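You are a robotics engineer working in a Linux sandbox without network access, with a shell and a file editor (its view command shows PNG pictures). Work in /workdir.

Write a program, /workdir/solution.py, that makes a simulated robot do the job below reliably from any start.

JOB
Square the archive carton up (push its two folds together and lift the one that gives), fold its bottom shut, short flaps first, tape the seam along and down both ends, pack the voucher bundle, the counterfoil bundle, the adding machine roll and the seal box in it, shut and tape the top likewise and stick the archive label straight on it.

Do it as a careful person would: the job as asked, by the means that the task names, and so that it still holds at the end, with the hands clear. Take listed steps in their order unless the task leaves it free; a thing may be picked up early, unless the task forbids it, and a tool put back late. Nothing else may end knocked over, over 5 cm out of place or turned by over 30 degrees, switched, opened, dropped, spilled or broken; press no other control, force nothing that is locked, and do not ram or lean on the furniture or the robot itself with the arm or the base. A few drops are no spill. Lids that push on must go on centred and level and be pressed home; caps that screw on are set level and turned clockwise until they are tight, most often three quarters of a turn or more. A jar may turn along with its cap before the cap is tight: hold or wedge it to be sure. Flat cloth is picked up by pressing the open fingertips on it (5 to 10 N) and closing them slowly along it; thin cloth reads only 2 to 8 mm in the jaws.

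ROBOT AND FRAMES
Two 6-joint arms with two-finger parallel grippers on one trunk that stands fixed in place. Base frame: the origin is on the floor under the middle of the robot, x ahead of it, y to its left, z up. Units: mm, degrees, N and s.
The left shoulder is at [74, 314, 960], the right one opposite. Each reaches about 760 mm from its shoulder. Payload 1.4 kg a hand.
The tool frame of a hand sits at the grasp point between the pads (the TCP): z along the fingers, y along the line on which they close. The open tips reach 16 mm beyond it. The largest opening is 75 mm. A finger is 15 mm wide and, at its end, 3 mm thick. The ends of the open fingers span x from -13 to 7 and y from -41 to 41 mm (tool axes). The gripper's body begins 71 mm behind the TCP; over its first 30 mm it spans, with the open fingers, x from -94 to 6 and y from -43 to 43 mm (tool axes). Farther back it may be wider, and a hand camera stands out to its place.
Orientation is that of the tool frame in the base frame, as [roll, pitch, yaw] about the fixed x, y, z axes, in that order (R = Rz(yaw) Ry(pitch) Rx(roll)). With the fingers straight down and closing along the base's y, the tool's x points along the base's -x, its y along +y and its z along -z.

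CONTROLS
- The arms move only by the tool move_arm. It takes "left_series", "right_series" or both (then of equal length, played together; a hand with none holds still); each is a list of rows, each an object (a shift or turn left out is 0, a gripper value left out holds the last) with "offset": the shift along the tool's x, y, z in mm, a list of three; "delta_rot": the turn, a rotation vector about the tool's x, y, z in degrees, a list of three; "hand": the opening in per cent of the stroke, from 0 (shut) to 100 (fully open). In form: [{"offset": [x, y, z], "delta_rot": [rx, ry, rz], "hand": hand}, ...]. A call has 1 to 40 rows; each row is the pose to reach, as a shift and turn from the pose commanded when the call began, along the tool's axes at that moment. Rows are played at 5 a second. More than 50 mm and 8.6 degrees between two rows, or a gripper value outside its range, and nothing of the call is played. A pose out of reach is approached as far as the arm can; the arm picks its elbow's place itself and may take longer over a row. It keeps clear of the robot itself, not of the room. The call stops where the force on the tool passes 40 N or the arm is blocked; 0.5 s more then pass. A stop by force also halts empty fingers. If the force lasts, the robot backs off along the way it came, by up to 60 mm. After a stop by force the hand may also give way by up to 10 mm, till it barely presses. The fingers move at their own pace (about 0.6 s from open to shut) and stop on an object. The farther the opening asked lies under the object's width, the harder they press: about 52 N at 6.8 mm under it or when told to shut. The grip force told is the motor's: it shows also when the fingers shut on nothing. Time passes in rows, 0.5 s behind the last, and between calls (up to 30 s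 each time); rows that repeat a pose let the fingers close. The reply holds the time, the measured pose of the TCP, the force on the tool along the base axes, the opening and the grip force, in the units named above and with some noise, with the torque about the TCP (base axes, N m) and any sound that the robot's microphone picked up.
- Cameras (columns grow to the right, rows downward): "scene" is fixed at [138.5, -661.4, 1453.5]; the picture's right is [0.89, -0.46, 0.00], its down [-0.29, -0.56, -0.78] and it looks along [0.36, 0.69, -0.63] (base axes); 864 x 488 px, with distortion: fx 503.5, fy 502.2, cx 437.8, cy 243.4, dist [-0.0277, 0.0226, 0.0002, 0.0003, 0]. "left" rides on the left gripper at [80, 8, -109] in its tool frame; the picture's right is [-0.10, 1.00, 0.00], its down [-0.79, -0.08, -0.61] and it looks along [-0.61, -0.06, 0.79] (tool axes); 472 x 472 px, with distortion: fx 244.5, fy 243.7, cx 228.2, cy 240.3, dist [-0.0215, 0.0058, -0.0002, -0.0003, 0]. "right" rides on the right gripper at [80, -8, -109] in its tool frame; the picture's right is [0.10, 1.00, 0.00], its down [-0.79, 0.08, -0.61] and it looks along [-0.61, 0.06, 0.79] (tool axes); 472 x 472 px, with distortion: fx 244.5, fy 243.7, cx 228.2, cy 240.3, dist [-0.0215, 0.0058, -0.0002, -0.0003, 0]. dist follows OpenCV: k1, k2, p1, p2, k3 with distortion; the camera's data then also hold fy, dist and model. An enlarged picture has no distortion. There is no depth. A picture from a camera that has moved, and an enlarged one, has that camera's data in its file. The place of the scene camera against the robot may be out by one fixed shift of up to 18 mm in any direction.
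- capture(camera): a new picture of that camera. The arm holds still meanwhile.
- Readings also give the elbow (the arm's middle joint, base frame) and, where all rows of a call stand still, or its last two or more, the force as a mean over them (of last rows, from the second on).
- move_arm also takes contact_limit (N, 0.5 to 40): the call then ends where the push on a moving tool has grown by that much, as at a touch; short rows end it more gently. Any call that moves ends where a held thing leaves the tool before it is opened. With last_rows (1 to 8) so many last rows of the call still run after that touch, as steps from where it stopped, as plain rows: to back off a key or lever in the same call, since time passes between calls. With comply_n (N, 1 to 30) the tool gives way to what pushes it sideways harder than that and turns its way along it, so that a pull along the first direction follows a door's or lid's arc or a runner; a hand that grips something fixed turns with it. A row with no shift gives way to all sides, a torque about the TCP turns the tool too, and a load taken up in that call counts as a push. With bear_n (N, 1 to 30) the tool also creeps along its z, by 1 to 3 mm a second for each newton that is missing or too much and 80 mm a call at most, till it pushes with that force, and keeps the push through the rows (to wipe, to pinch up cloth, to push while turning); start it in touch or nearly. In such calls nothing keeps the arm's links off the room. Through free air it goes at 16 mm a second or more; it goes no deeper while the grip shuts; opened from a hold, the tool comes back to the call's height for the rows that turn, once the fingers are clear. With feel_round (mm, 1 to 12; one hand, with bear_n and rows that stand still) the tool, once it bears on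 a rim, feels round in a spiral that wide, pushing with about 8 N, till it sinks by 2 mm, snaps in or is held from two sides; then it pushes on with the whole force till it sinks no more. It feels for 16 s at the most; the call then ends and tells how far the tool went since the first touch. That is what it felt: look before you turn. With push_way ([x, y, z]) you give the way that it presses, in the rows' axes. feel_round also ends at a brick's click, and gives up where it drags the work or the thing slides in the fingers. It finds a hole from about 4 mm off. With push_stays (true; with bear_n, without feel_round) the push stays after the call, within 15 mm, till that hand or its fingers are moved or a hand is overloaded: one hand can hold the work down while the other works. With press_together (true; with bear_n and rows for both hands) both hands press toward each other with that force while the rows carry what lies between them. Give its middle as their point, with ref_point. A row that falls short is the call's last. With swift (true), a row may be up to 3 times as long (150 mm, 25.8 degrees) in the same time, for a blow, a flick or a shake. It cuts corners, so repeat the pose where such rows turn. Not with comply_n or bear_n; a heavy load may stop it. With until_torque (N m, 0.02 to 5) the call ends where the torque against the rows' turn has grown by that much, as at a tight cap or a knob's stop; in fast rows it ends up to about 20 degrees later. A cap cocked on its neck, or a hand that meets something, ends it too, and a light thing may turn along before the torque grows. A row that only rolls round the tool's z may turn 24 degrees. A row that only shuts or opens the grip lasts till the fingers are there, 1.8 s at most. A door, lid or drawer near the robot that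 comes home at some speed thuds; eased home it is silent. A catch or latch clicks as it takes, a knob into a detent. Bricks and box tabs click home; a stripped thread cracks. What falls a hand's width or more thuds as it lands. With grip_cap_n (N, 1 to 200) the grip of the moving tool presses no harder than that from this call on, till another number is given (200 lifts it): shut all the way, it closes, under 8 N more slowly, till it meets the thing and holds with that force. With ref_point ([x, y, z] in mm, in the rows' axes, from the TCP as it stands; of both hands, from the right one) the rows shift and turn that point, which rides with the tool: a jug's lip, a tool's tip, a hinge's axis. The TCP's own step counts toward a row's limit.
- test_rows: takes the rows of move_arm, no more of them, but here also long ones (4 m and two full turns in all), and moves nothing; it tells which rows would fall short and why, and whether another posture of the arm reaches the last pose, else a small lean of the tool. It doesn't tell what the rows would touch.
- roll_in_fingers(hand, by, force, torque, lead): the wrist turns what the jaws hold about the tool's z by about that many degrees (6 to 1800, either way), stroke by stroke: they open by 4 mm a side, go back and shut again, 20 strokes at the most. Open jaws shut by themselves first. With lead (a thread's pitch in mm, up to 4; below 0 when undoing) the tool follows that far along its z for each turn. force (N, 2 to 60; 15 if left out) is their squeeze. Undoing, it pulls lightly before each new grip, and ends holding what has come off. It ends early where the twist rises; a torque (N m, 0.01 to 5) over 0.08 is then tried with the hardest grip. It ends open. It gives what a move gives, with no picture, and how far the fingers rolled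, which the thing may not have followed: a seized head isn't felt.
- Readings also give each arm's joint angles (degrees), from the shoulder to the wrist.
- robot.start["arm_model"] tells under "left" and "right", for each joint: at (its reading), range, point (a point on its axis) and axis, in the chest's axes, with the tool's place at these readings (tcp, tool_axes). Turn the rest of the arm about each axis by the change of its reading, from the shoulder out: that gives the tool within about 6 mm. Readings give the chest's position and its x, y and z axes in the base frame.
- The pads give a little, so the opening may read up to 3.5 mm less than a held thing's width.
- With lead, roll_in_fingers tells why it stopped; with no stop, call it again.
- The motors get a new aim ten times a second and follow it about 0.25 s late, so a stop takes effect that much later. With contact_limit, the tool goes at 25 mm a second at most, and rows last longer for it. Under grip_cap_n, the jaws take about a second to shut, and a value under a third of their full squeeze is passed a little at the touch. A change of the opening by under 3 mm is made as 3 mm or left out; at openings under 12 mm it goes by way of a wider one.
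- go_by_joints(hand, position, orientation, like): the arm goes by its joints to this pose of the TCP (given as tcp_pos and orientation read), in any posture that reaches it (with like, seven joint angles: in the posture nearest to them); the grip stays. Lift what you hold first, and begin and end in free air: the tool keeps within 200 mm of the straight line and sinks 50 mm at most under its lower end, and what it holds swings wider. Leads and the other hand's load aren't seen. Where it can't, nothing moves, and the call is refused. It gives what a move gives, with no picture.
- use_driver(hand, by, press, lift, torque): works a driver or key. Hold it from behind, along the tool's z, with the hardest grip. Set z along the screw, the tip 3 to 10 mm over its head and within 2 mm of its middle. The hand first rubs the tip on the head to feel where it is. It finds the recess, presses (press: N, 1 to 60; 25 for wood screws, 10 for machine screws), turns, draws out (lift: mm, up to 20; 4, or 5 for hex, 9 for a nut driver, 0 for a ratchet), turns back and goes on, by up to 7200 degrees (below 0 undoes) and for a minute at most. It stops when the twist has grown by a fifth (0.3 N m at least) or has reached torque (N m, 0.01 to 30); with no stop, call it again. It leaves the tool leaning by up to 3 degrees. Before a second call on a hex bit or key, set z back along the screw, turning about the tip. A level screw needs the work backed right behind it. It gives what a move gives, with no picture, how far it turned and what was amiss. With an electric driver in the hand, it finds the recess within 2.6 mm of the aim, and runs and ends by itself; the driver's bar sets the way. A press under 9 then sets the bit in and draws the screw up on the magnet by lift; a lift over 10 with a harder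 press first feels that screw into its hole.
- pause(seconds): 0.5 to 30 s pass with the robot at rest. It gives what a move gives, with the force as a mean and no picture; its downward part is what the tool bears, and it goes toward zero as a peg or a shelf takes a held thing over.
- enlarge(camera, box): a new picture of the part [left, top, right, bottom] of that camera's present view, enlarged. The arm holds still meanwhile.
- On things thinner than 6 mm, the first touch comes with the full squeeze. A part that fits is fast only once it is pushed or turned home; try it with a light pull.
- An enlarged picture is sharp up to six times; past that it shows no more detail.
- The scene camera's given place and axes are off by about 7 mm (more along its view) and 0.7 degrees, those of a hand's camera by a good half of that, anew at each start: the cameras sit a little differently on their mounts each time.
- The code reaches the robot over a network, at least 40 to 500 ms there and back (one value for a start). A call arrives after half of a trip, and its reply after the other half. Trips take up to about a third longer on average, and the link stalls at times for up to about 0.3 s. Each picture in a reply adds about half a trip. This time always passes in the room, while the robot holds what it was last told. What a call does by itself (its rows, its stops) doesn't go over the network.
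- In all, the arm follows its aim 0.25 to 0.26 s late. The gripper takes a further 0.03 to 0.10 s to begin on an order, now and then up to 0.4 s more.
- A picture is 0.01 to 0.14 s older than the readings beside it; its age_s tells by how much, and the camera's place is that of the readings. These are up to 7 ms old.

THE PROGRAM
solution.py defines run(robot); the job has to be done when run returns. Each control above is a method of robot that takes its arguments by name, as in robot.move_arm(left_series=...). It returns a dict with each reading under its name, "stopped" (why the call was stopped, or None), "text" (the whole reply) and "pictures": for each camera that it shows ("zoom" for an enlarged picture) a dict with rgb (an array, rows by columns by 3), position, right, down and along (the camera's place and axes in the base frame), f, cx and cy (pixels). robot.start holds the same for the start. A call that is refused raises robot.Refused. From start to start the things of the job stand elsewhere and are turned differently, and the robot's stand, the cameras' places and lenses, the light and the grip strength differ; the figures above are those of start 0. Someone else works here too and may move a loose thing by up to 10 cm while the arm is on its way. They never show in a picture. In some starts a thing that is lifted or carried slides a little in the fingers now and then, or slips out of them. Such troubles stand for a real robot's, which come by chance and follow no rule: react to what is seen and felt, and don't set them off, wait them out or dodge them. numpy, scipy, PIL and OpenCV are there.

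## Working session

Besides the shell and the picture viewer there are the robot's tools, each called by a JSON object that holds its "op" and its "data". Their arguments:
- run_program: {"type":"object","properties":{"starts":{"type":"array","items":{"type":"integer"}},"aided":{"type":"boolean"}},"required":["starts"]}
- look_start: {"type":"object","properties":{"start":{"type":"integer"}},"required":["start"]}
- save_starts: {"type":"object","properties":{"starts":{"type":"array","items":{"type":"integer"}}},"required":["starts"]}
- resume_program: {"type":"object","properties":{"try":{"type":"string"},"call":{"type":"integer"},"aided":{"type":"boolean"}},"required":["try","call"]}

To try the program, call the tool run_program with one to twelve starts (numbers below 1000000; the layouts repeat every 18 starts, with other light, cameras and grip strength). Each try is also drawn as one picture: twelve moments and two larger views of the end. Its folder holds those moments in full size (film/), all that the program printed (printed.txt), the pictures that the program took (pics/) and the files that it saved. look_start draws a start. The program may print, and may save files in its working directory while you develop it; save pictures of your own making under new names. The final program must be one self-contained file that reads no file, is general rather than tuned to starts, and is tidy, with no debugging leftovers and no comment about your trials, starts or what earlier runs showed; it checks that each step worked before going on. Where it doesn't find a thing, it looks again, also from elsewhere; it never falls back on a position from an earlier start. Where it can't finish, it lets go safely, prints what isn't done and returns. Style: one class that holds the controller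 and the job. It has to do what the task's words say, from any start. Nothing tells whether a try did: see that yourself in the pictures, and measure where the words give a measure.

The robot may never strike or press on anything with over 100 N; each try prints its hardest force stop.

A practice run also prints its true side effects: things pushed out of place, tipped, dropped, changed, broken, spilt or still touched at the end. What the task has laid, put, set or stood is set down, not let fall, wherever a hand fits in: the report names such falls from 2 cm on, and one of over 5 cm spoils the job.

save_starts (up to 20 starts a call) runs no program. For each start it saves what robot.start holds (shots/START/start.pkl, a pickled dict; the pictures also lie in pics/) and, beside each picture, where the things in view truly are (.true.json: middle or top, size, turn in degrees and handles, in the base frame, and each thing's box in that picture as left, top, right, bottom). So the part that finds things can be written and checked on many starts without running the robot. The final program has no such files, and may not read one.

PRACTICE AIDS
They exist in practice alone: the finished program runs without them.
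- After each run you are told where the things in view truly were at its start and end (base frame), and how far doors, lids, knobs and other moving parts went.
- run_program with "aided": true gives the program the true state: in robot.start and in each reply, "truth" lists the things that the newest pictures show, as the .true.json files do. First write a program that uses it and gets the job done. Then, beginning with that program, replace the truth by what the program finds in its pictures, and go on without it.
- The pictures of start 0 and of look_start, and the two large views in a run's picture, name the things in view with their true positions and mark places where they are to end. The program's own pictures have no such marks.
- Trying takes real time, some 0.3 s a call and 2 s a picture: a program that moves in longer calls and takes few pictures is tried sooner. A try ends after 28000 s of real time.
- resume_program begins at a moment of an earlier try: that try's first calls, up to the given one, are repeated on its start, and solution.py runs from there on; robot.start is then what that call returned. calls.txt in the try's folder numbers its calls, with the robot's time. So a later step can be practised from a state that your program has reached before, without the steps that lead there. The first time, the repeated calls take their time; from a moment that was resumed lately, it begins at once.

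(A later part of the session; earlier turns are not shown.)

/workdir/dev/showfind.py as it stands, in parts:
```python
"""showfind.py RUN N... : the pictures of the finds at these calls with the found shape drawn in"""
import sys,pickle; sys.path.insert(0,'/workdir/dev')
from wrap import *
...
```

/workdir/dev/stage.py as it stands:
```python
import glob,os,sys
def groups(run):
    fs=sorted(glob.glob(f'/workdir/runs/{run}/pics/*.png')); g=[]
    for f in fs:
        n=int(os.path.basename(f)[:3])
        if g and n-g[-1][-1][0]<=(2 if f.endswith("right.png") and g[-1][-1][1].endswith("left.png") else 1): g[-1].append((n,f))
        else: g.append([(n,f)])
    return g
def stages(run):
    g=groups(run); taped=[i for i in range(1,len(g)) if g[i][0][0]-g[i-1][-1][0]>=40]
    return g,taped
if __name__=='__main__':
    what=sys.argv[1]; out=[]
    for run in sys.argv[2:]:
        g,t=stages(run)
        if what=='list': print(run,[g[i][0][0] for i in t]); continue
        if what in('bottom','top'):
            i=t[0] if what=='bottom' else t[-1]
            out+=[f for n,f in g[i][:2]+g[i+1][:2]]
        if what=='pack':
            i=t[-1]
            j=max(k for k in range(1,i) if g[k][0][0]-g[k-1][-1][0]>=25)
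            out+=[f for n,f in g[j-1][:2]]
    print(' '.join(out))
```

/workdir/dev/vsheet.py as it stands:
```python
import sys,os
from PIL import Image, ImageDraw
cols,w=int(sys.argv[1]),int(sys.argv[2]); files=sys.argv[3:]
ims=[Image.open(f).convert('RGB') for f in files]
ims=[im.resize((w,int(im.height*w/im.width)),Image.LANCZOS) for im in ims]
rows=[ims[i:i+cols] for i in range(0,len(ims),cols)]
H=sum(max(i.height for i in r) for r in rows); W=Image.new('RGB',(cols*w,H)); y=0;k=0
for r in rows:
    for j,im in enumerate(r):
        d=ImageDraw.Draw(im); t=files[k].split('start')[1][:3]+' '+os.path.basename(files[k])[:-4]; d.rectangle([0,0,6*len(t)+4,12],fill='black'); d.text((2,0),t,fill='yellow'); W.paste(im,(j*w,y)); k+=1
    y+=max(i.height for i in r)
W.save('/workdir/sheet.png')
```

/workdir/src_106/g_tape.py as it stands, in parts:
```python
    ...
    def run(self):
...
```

View /workdir/sheet2.png

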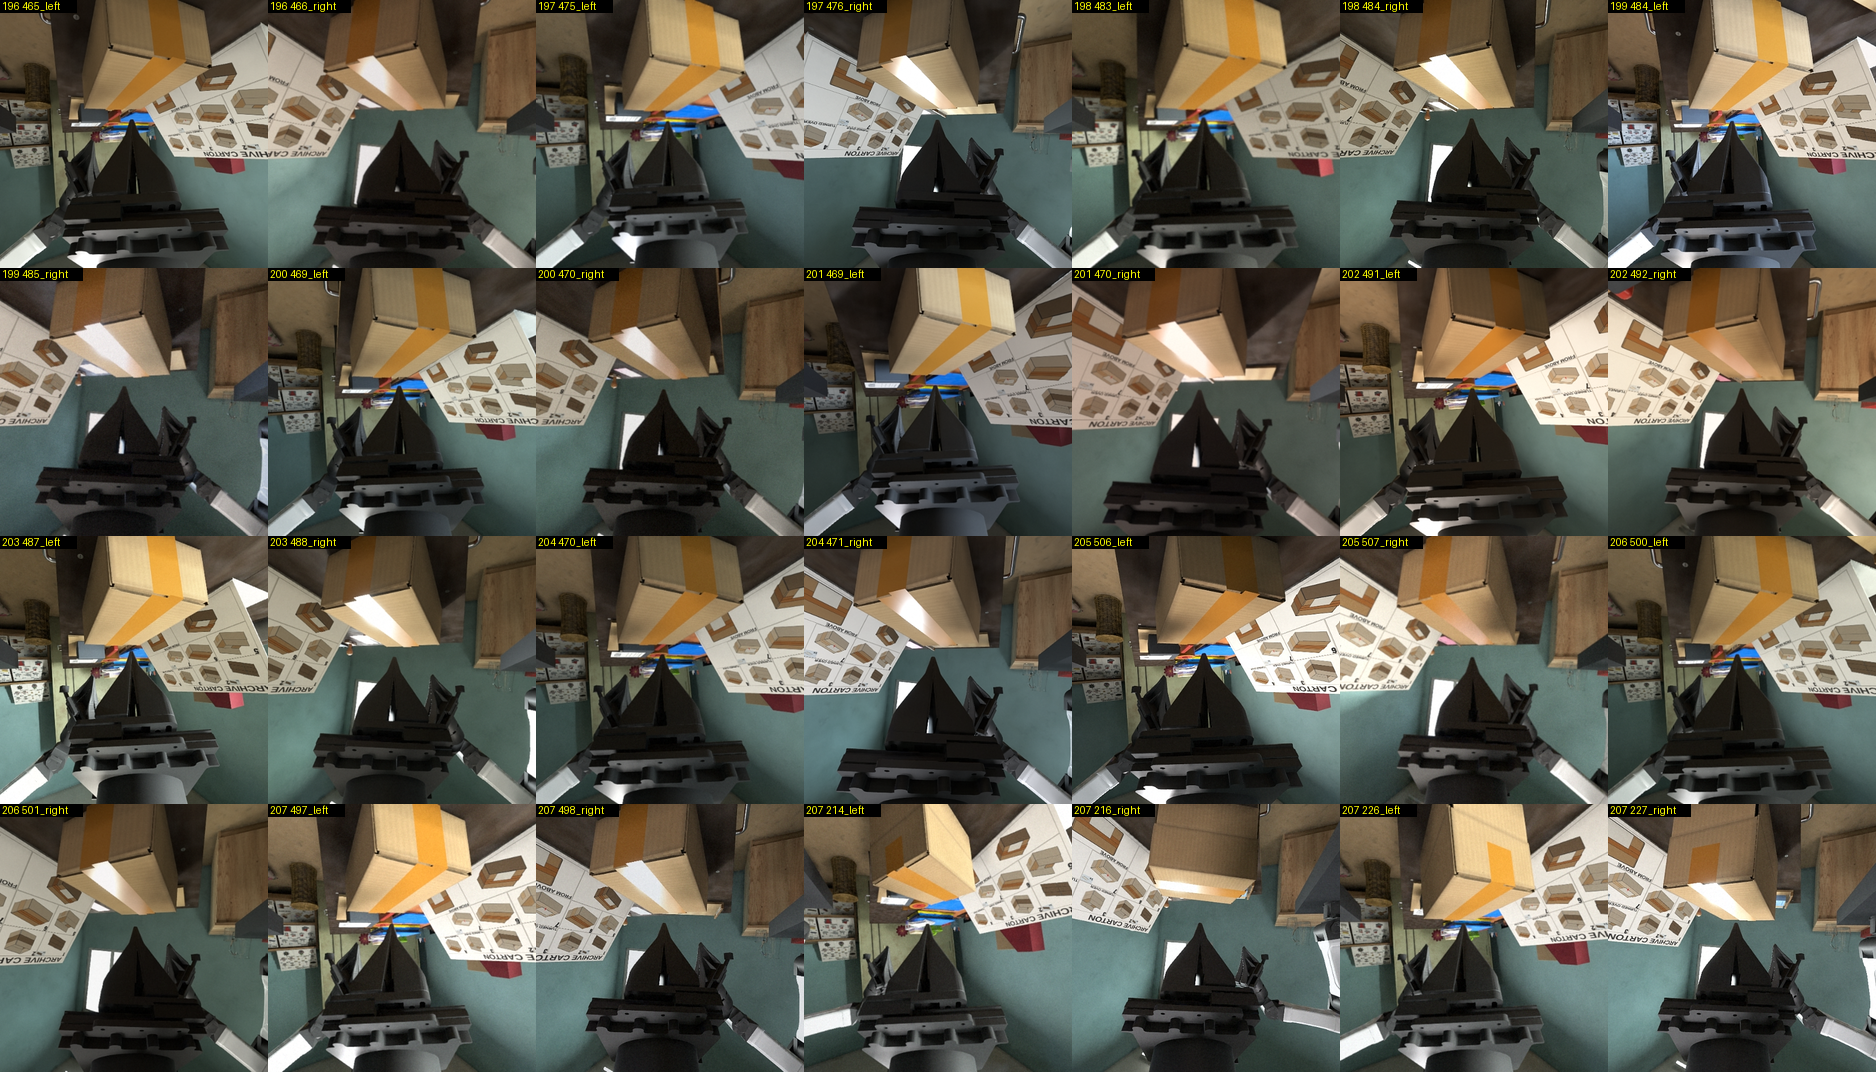

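View /workdir/sheet.png

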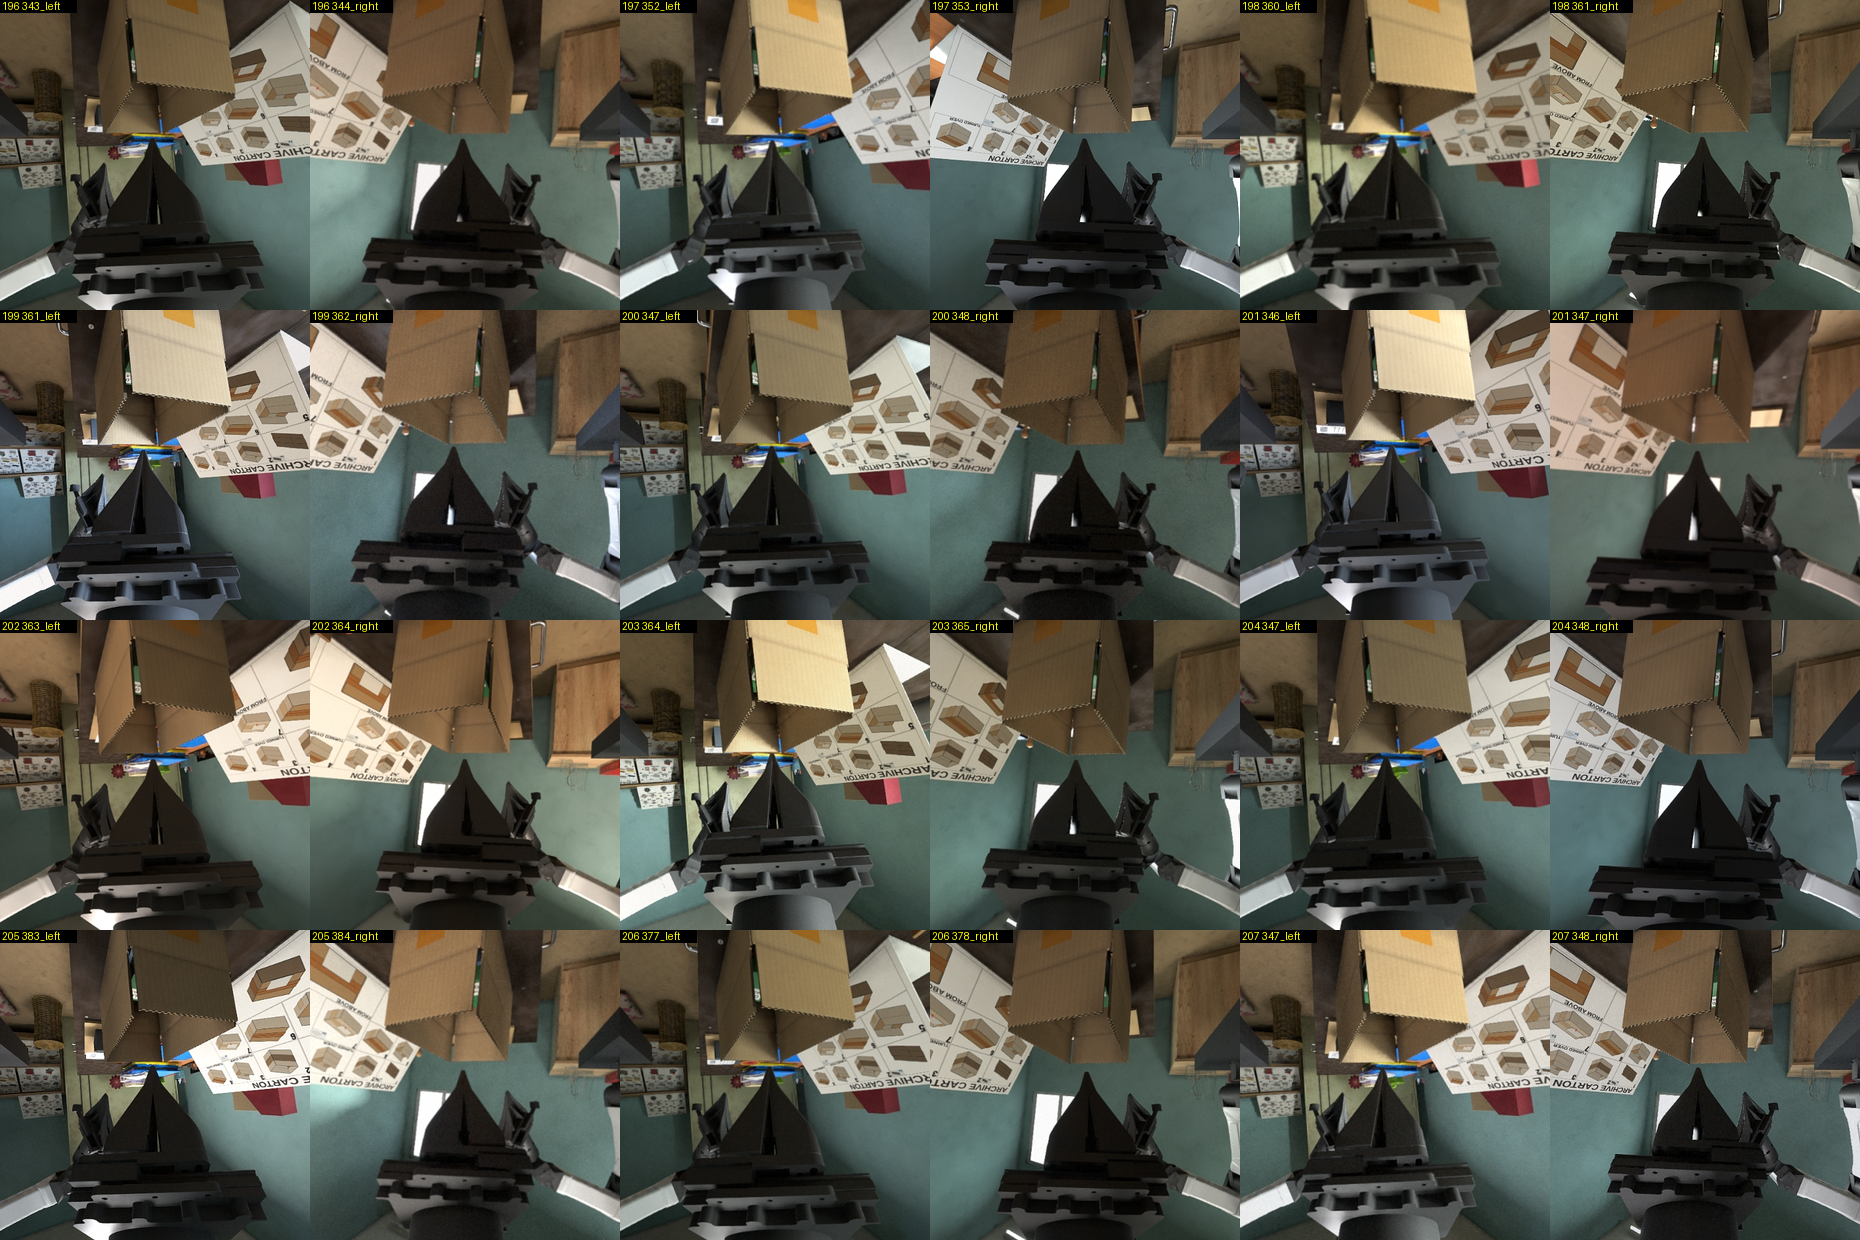

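```bash
cd /workdir; python dev/vsheet.py 3 640 $(for s in $(seq 196 207); do ls runs/106_start$s/film/11_*; done); cp sheet.png sheet2.png; for s in 199 205 206 207 197 204; do echo -n "$s: "; ls runs/106_start$s/pics/*.png | xargs -n1 basename | sed 's/.png//;s/_left/L/;s/_right/R/;s/_zoom/Z/' | awk '$0+0>120' | tr '\n' ' '; echo; done
```

```text
199: 132L 133R 134Z 143L 144R 145Z 148R 149Z 156R 163R 216L 217R 218Z 227L 228R 229Z 238L 239R 240Z 250L 251R 252Z 254L 255Z 265R 266Z 274L 275R 276Z 279L 280Z 290L 291Z 302R 303Z 313L 314R 315Z 317L 318Z 327R 328Z 337L 338R 339Z 341L 342Z 352R 353Z 361L 362R 363Z 394L 395R 396Z 405L 406R 407Z 409R 410Z 417R 423R 473L 474R 475Z 484L 485R 486Z 488R 489Z 496L 518L 519R 520Z 
205: 130L 131R 132Z 141L 142R 144Z 146R 147Z 155R 162R 215L 216R 217Z 226L 227R 228Z 237L 238R 239Z 249L 250R 251Z 253L 254Z 264R 265Z 274L 275R 276Z 278L 279Z 289L 290Z 293L 294Z 304R 305Z 314L 315R 316Z 318L 319Z 329R 330Z 335L 336Z 338L 339Z 349R 350Z 359L 360R 361Z 363L 364Z 374R 375Z 383L 384R 385Z 416L 417R 418Z 427L 428R 429Z 431R 432Z 439R 445R 495L 496R 497Z 506L 507R 508Z 510R 511Z 518L 540L 541R 542Z 
206: 128L 129R 130Z 146L 147R 148Z 157L 158R 159Z 162R 163Z 170R 174R 175Z 178R 179Z 186R 194R 246L 247R 248Z 257L 258R 259Z 268L 269R 270Z 280L 281R 282Z 284L 285Z 295R 296Z 304L 305R 306Z 309L 310Z 319R 320Z 329L 330R 331Z 333L 334Z 344R 345Z 353L 354R 355Z 357L 358Z 368R 369Z 377L 378R 379Z 410L 411R 412Z 421L 422R 423Z 425R 426Z 433R 439R 489L 490R 491Z 500L 501R 502Z 504R 505Z 512L 534L 535R 536Z 
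207: 130L 131R 132Z 141L 143R 144Z 146R 147Z 155R 162R 214L 216R 217Z 226L 227R 228Z 237L 238R 239Z 249L 250R 251Z 253L 254Z 264R 265Z 274L 275R 276Z 278L 279Z 288R 289Z 298L 299R 300Z 302L 303Z 313R 314Z 322L 323R 324Z 327L 328Z 337R 338Z 347L 348R 349Z 380L 381R 382Z 390L 391R 392Z 394R 395Z 403R 407R 408Z 410R 411Z 421R 422Z 429R 436R 486L 487R 488Z 497L 498R 499Z 501R 502Z 509L 531L 532R 533Z 
197: 131L 132R 133Z 142L 143R 144Z 147R 148Z 155R 162R 215L 216R 217Z 226L 227R 228Z 237L 238R 239Z 249L 250R 251Z 253L 254Z 264R 265Z 273L 274R 275Z 277L 278Z 281L 282Z 284L 285Z 294R 295Z 304L 305R 306Z 308L 309Z 319R 320Z 328L 329R 330Z 332L 333Z 343R 344Z 352L 353R 354Z 385L 386R 387Z 396L 397R 398Z 400R 401Z 408R 415R 465L 466R 467Z 475L 476R 477Z 479R 480Z 489R 490Z 498L 520L 521R 522Z 
204: 130L 131R 132Z 141L 143R 144Z 146R 147Z 155R 162R 215L 216R 217Z 226L 227R 228Z 237L 238R 239Z 249L 250R 251Z 253L 254Z 264R 265Z 273L 275R 276Z 278L 279Z 288R 289Z 298L 299R 300Z 302L 303Z 313R 314Z 322L 323R 325Z 327L 328Z 337R 338Z 347L 348R 349Z 380L 381R 382Z 390L 391R 392Z 394R 395Z 403R 409R 459L 460R 461Z 470L 471R 472Z 474R 475Z 483R 484Z 492L 514L 515R 516Z 
```

View /workdir/sheet2.png

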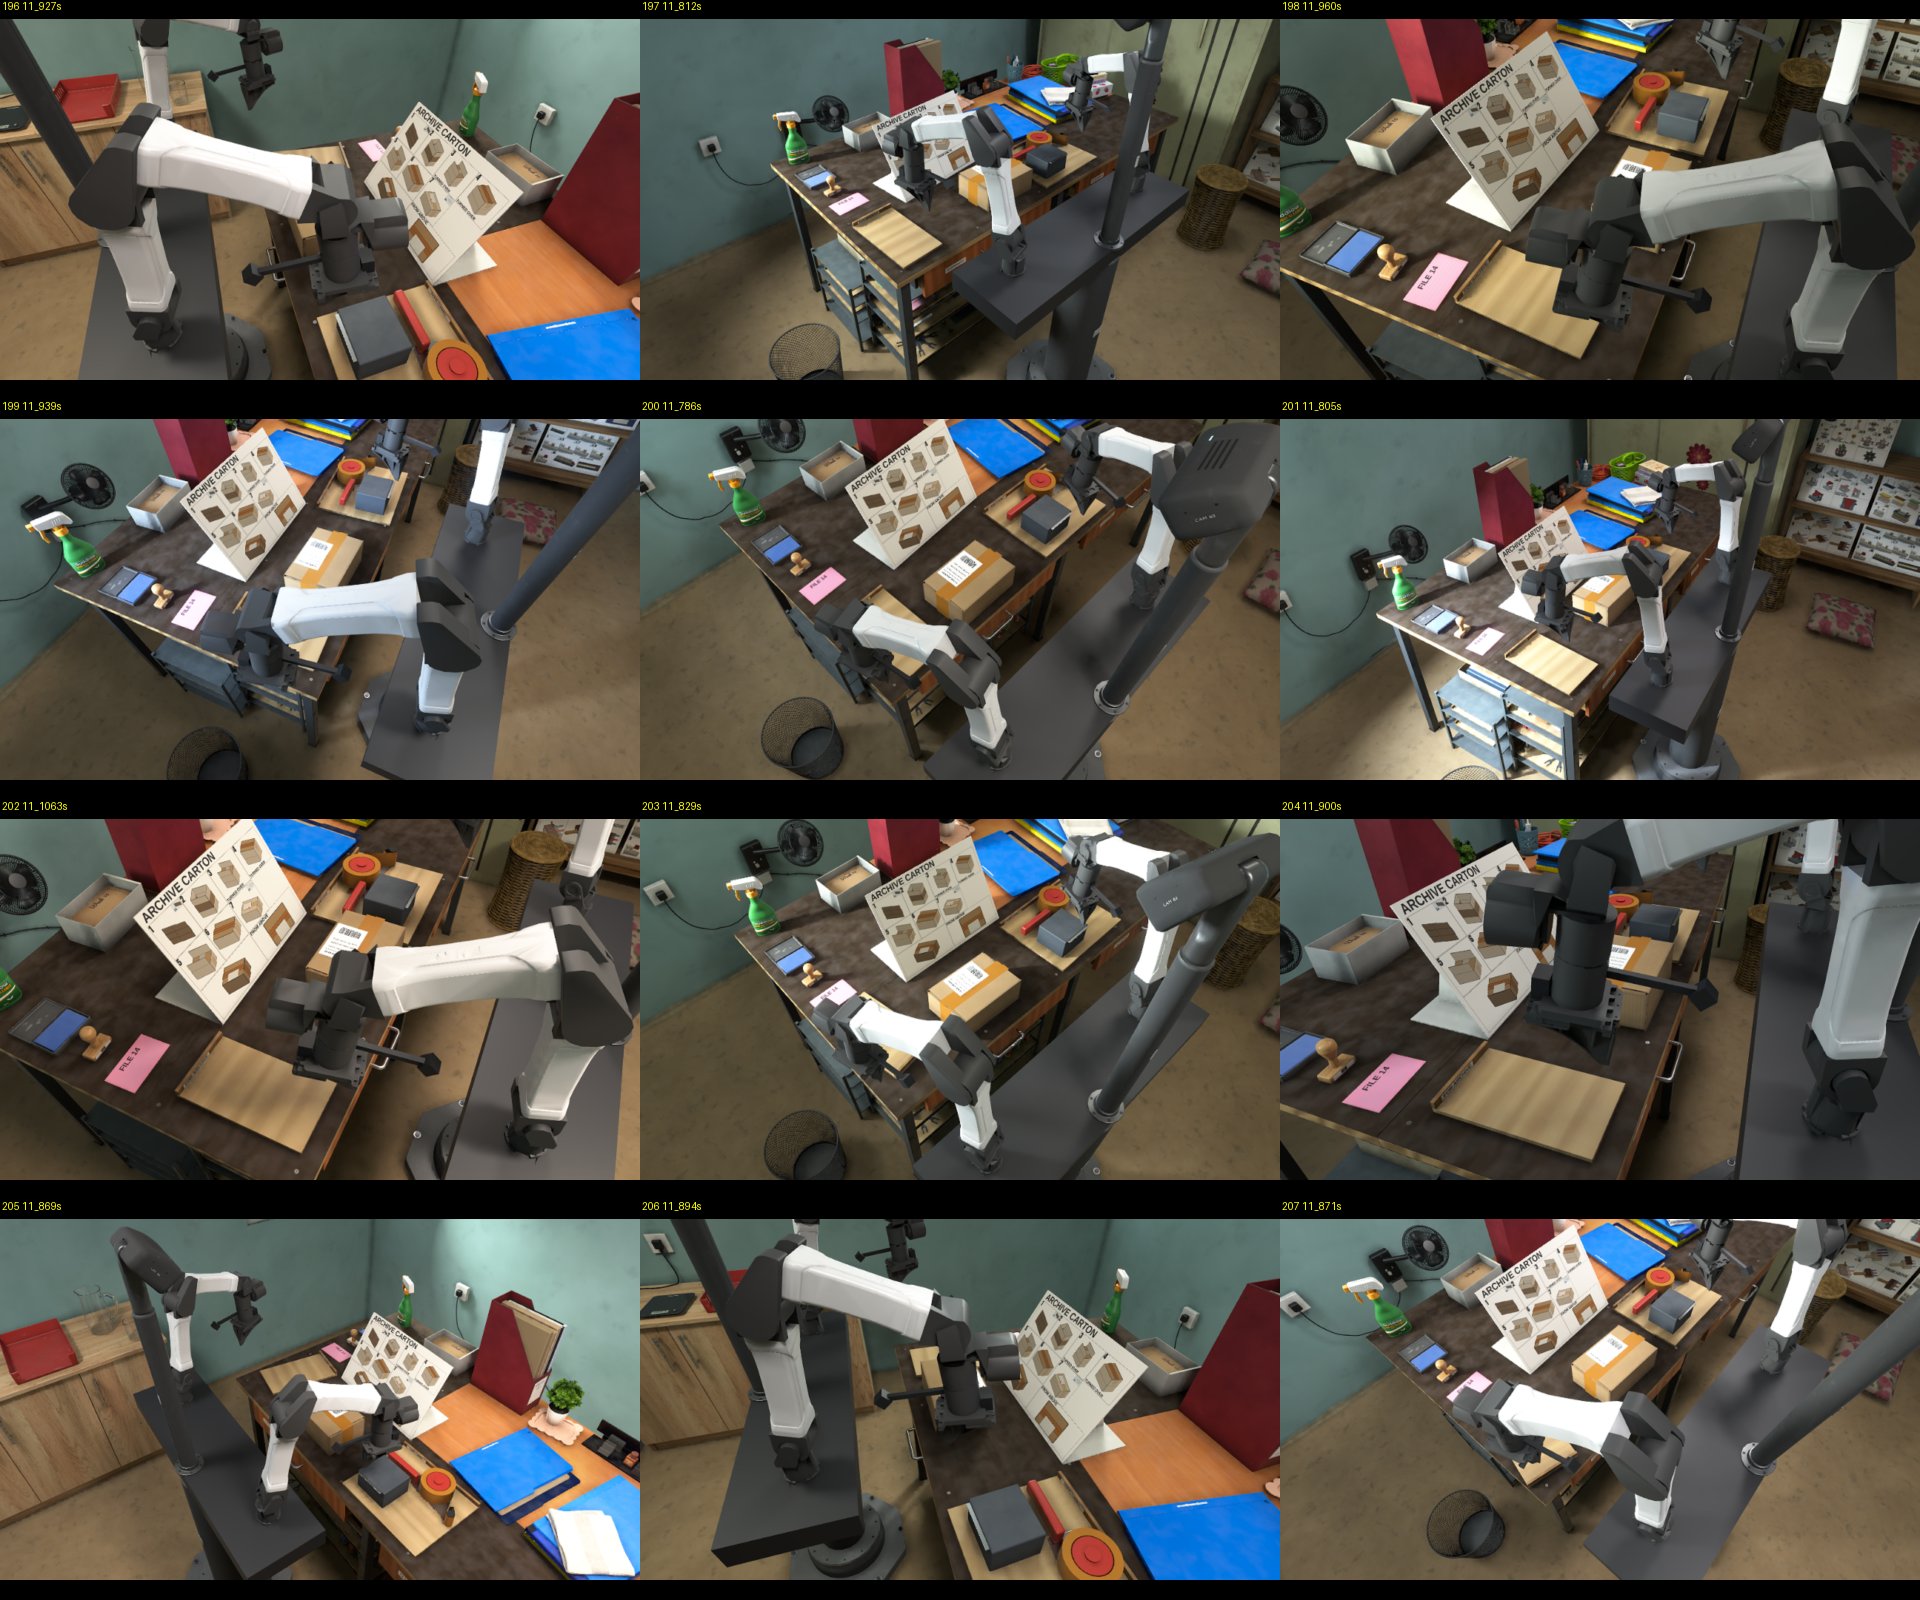

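```bash
cd /workdir; cat >> dev/stage.py <<'E'
E
python - <<'E'
import sys; sys.path.insert(0,'/workdir/dev')
from stage import *
import subprocess
out=[]
for s in range(196,208):
    g,t=stages(f'106_start{s}')
    c=[x for x in g if x[0][1].endswith('left.png') and len(x)==2 and x[1][1].endswith('zoom.png') and t[0]<g.index(x)<t[-1]]
    out.append(c[-1][0][1])
subprocess.run(['python','dev/vsheet.py','6','310',*out]); subprocess.run(['cp','sheet.png','sheet2.png'])
p=lambda s,n:f'/workdir/runs/106_start{s}/pics/{n}.png'
out=[p(199,'279_left'),p(199,'290_left'),p(205,'278_left'),p(205,'289_left'),p(205,'293_left'),p(205,'318_left'),p(205,'335_left'),p(205,'338_left'),
 p(206,'162_right'),p(206,'174_right'),p(207,'394_right'),p(207,'407_right'),p(207,'410_right'),p(207,'421_right'),p(197,'479_right'),p(197,'489_right'),p(204,'474_right'),p(204,'483_right')]
subprocess.run(['python','dev/vsheet.py','6','310',*out])
E
```

```text
(no output)
```

View /workdir/sheet2.png

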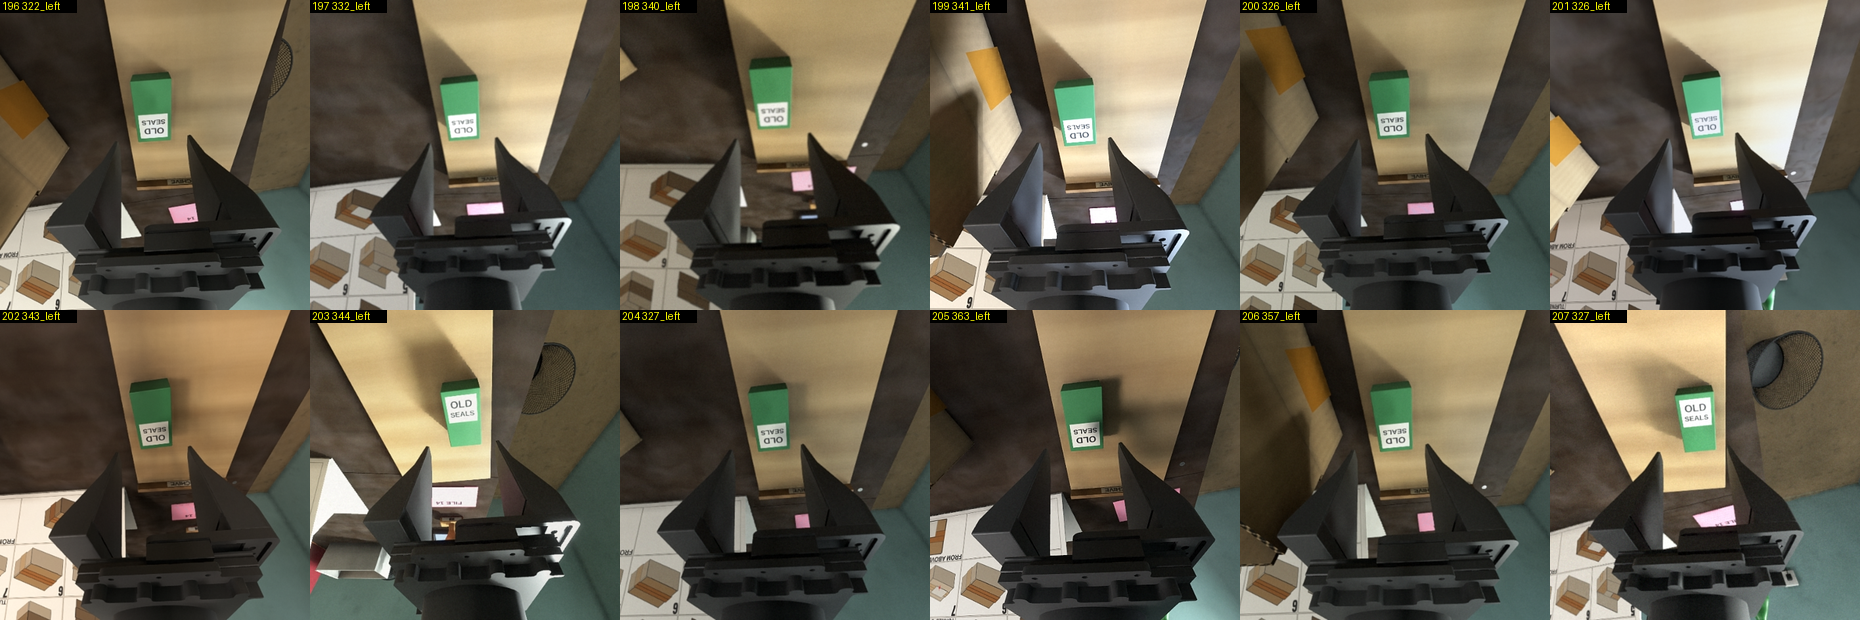

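View /workdir/sheet.png

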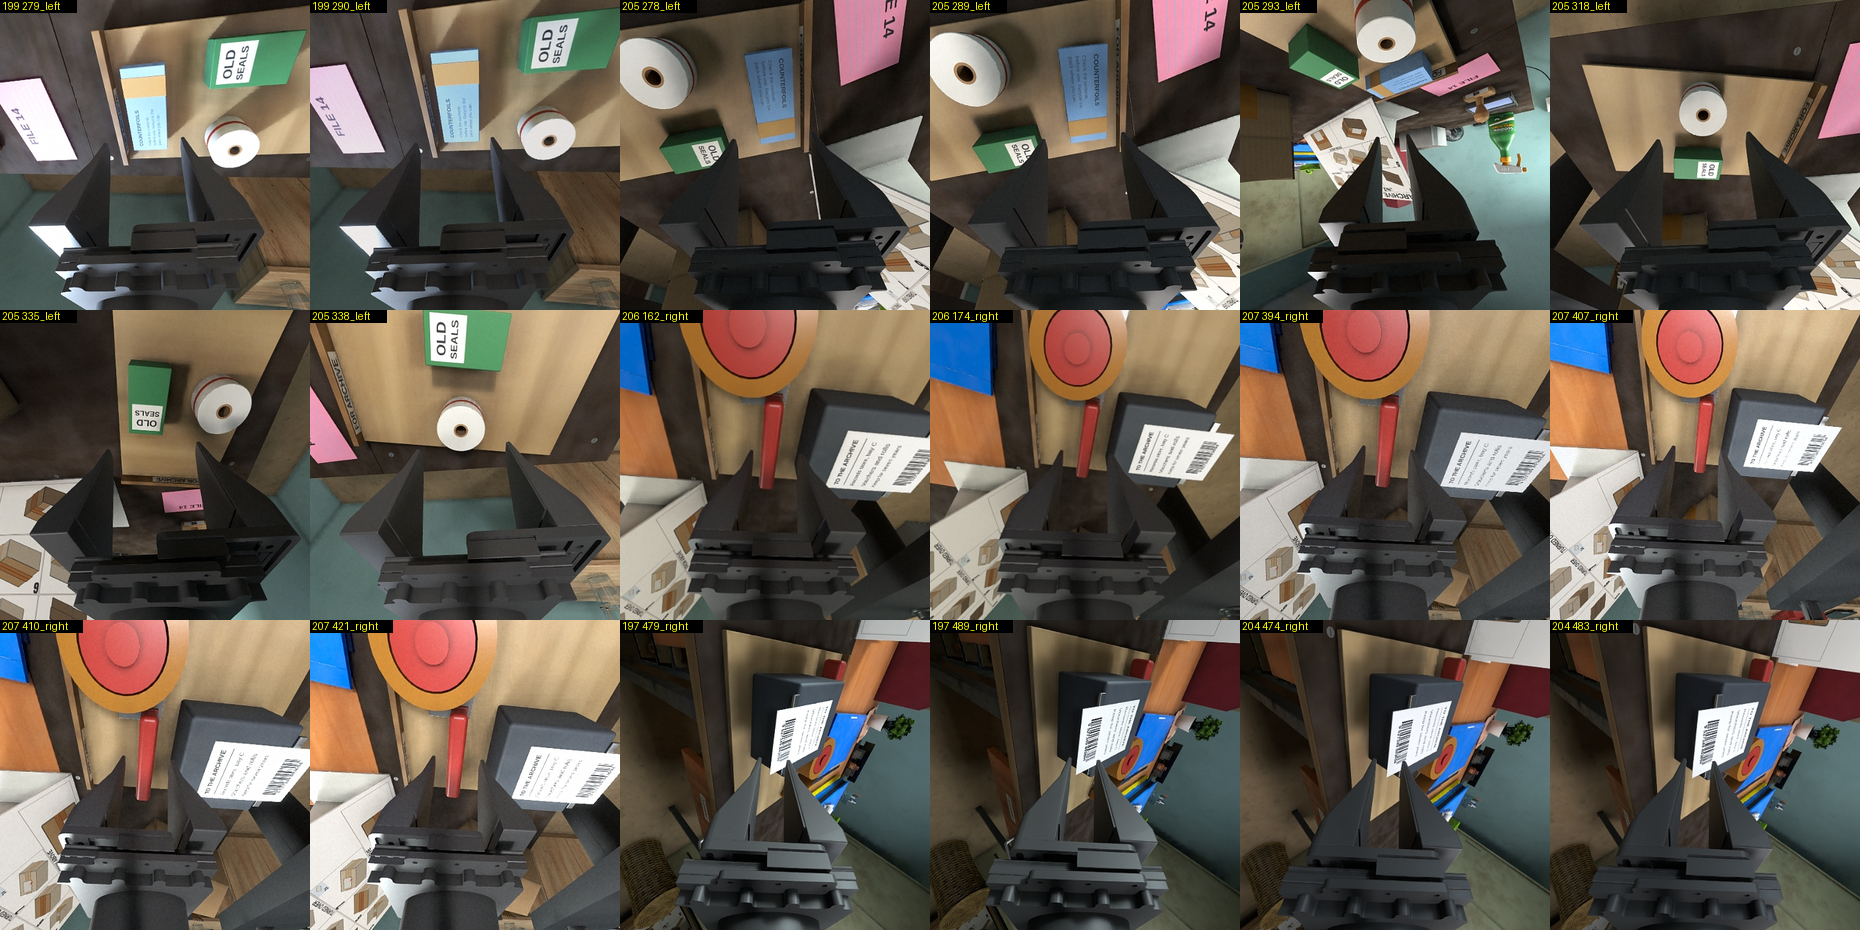

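```bash
cd /workdir
cat dev/res.sh dev/build.sh dev/pr.sh; ls src; tail -45 runs/106_start197/calls.txt | tr '\n' ';'; echo; tail -45 runs/106_start204/calls.txt | tr '\n' ';'
```

```text
#!/bin/bash
# res.sh run call first last
cat > /workdir/solution.py <<F
import sys
sys.path.insert(0,'/workdir/dev')
from wrap import *
def run(robot):
    Dev(robot,('$1',$2)).go('$3',${4:+'$4'})
F
bash /workdir/dev/build.sh
#!/bin/bash
cat /workdir/src/[a-z]_*.py > /workdir/dev/job.py
#!/bin/bash
# pr.sh run call [extra]
cat > /workdir/solution.py <<F
import sys
sys.path.insert(0,'/workdir/dev')
from probe import *
def run(robot):
    Probe(robot,('$1',$2)).one_pass($3)
F
bash /workdir/dev/build.sh
a_head.py
a_shapes.py
b_motion.py
c_calibration.py
d_sight.py
e_erect.py
f_fold.py
g_tape.py
z_tail.py
432 742.9 s enlarge;433 749.9 s move_arm;434 749.9 s capture;435 750.1 s enlarge;436 751.5 s move_arm;437 753.6 s move_arm;438 754.9 s move_arm;439 755.9 s move_arm;440 757.7 s move_arm;441 759.1 s move_arm;442 759.9 s go_by_joints;443 760.0 s capture;444 760.2 s enlarge;445 761.6 s move_arm;446 763.6 s move_arm;447 765.8 s move_arm;448 766.8 s move_arm;449 769.6 s move_arm;450 772.9 s move_arm;451 773.7 s go_by_joints;452 773.9 s capture;453 775.2 s move_arm;454 776.2 s move_arm;455 779.9 s move_arm;456 780.7 s move_arm;457 782.5 s move_arm;458 784.5 s move_arm;459 785.8 s move_arm;460 787.8 s move_arm;461 789.0 s move_arm;462 790.8 s move_arm;463 792.0 s move_arm;464 792.8 s move_arm;465 795.0 s move_arm;466 796.6 s move_arm;467 798.5 s move_arm;468 799.7 s move_arm;469 801.5 s move_arm;470 802.7 s move_arm;471 804.1 s move_arm;472 807.2 s move_arm;473 807.3 s capture;474 807.5 s capture;475 807.7 s enlarge;476 812.1 s move_arm;
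```

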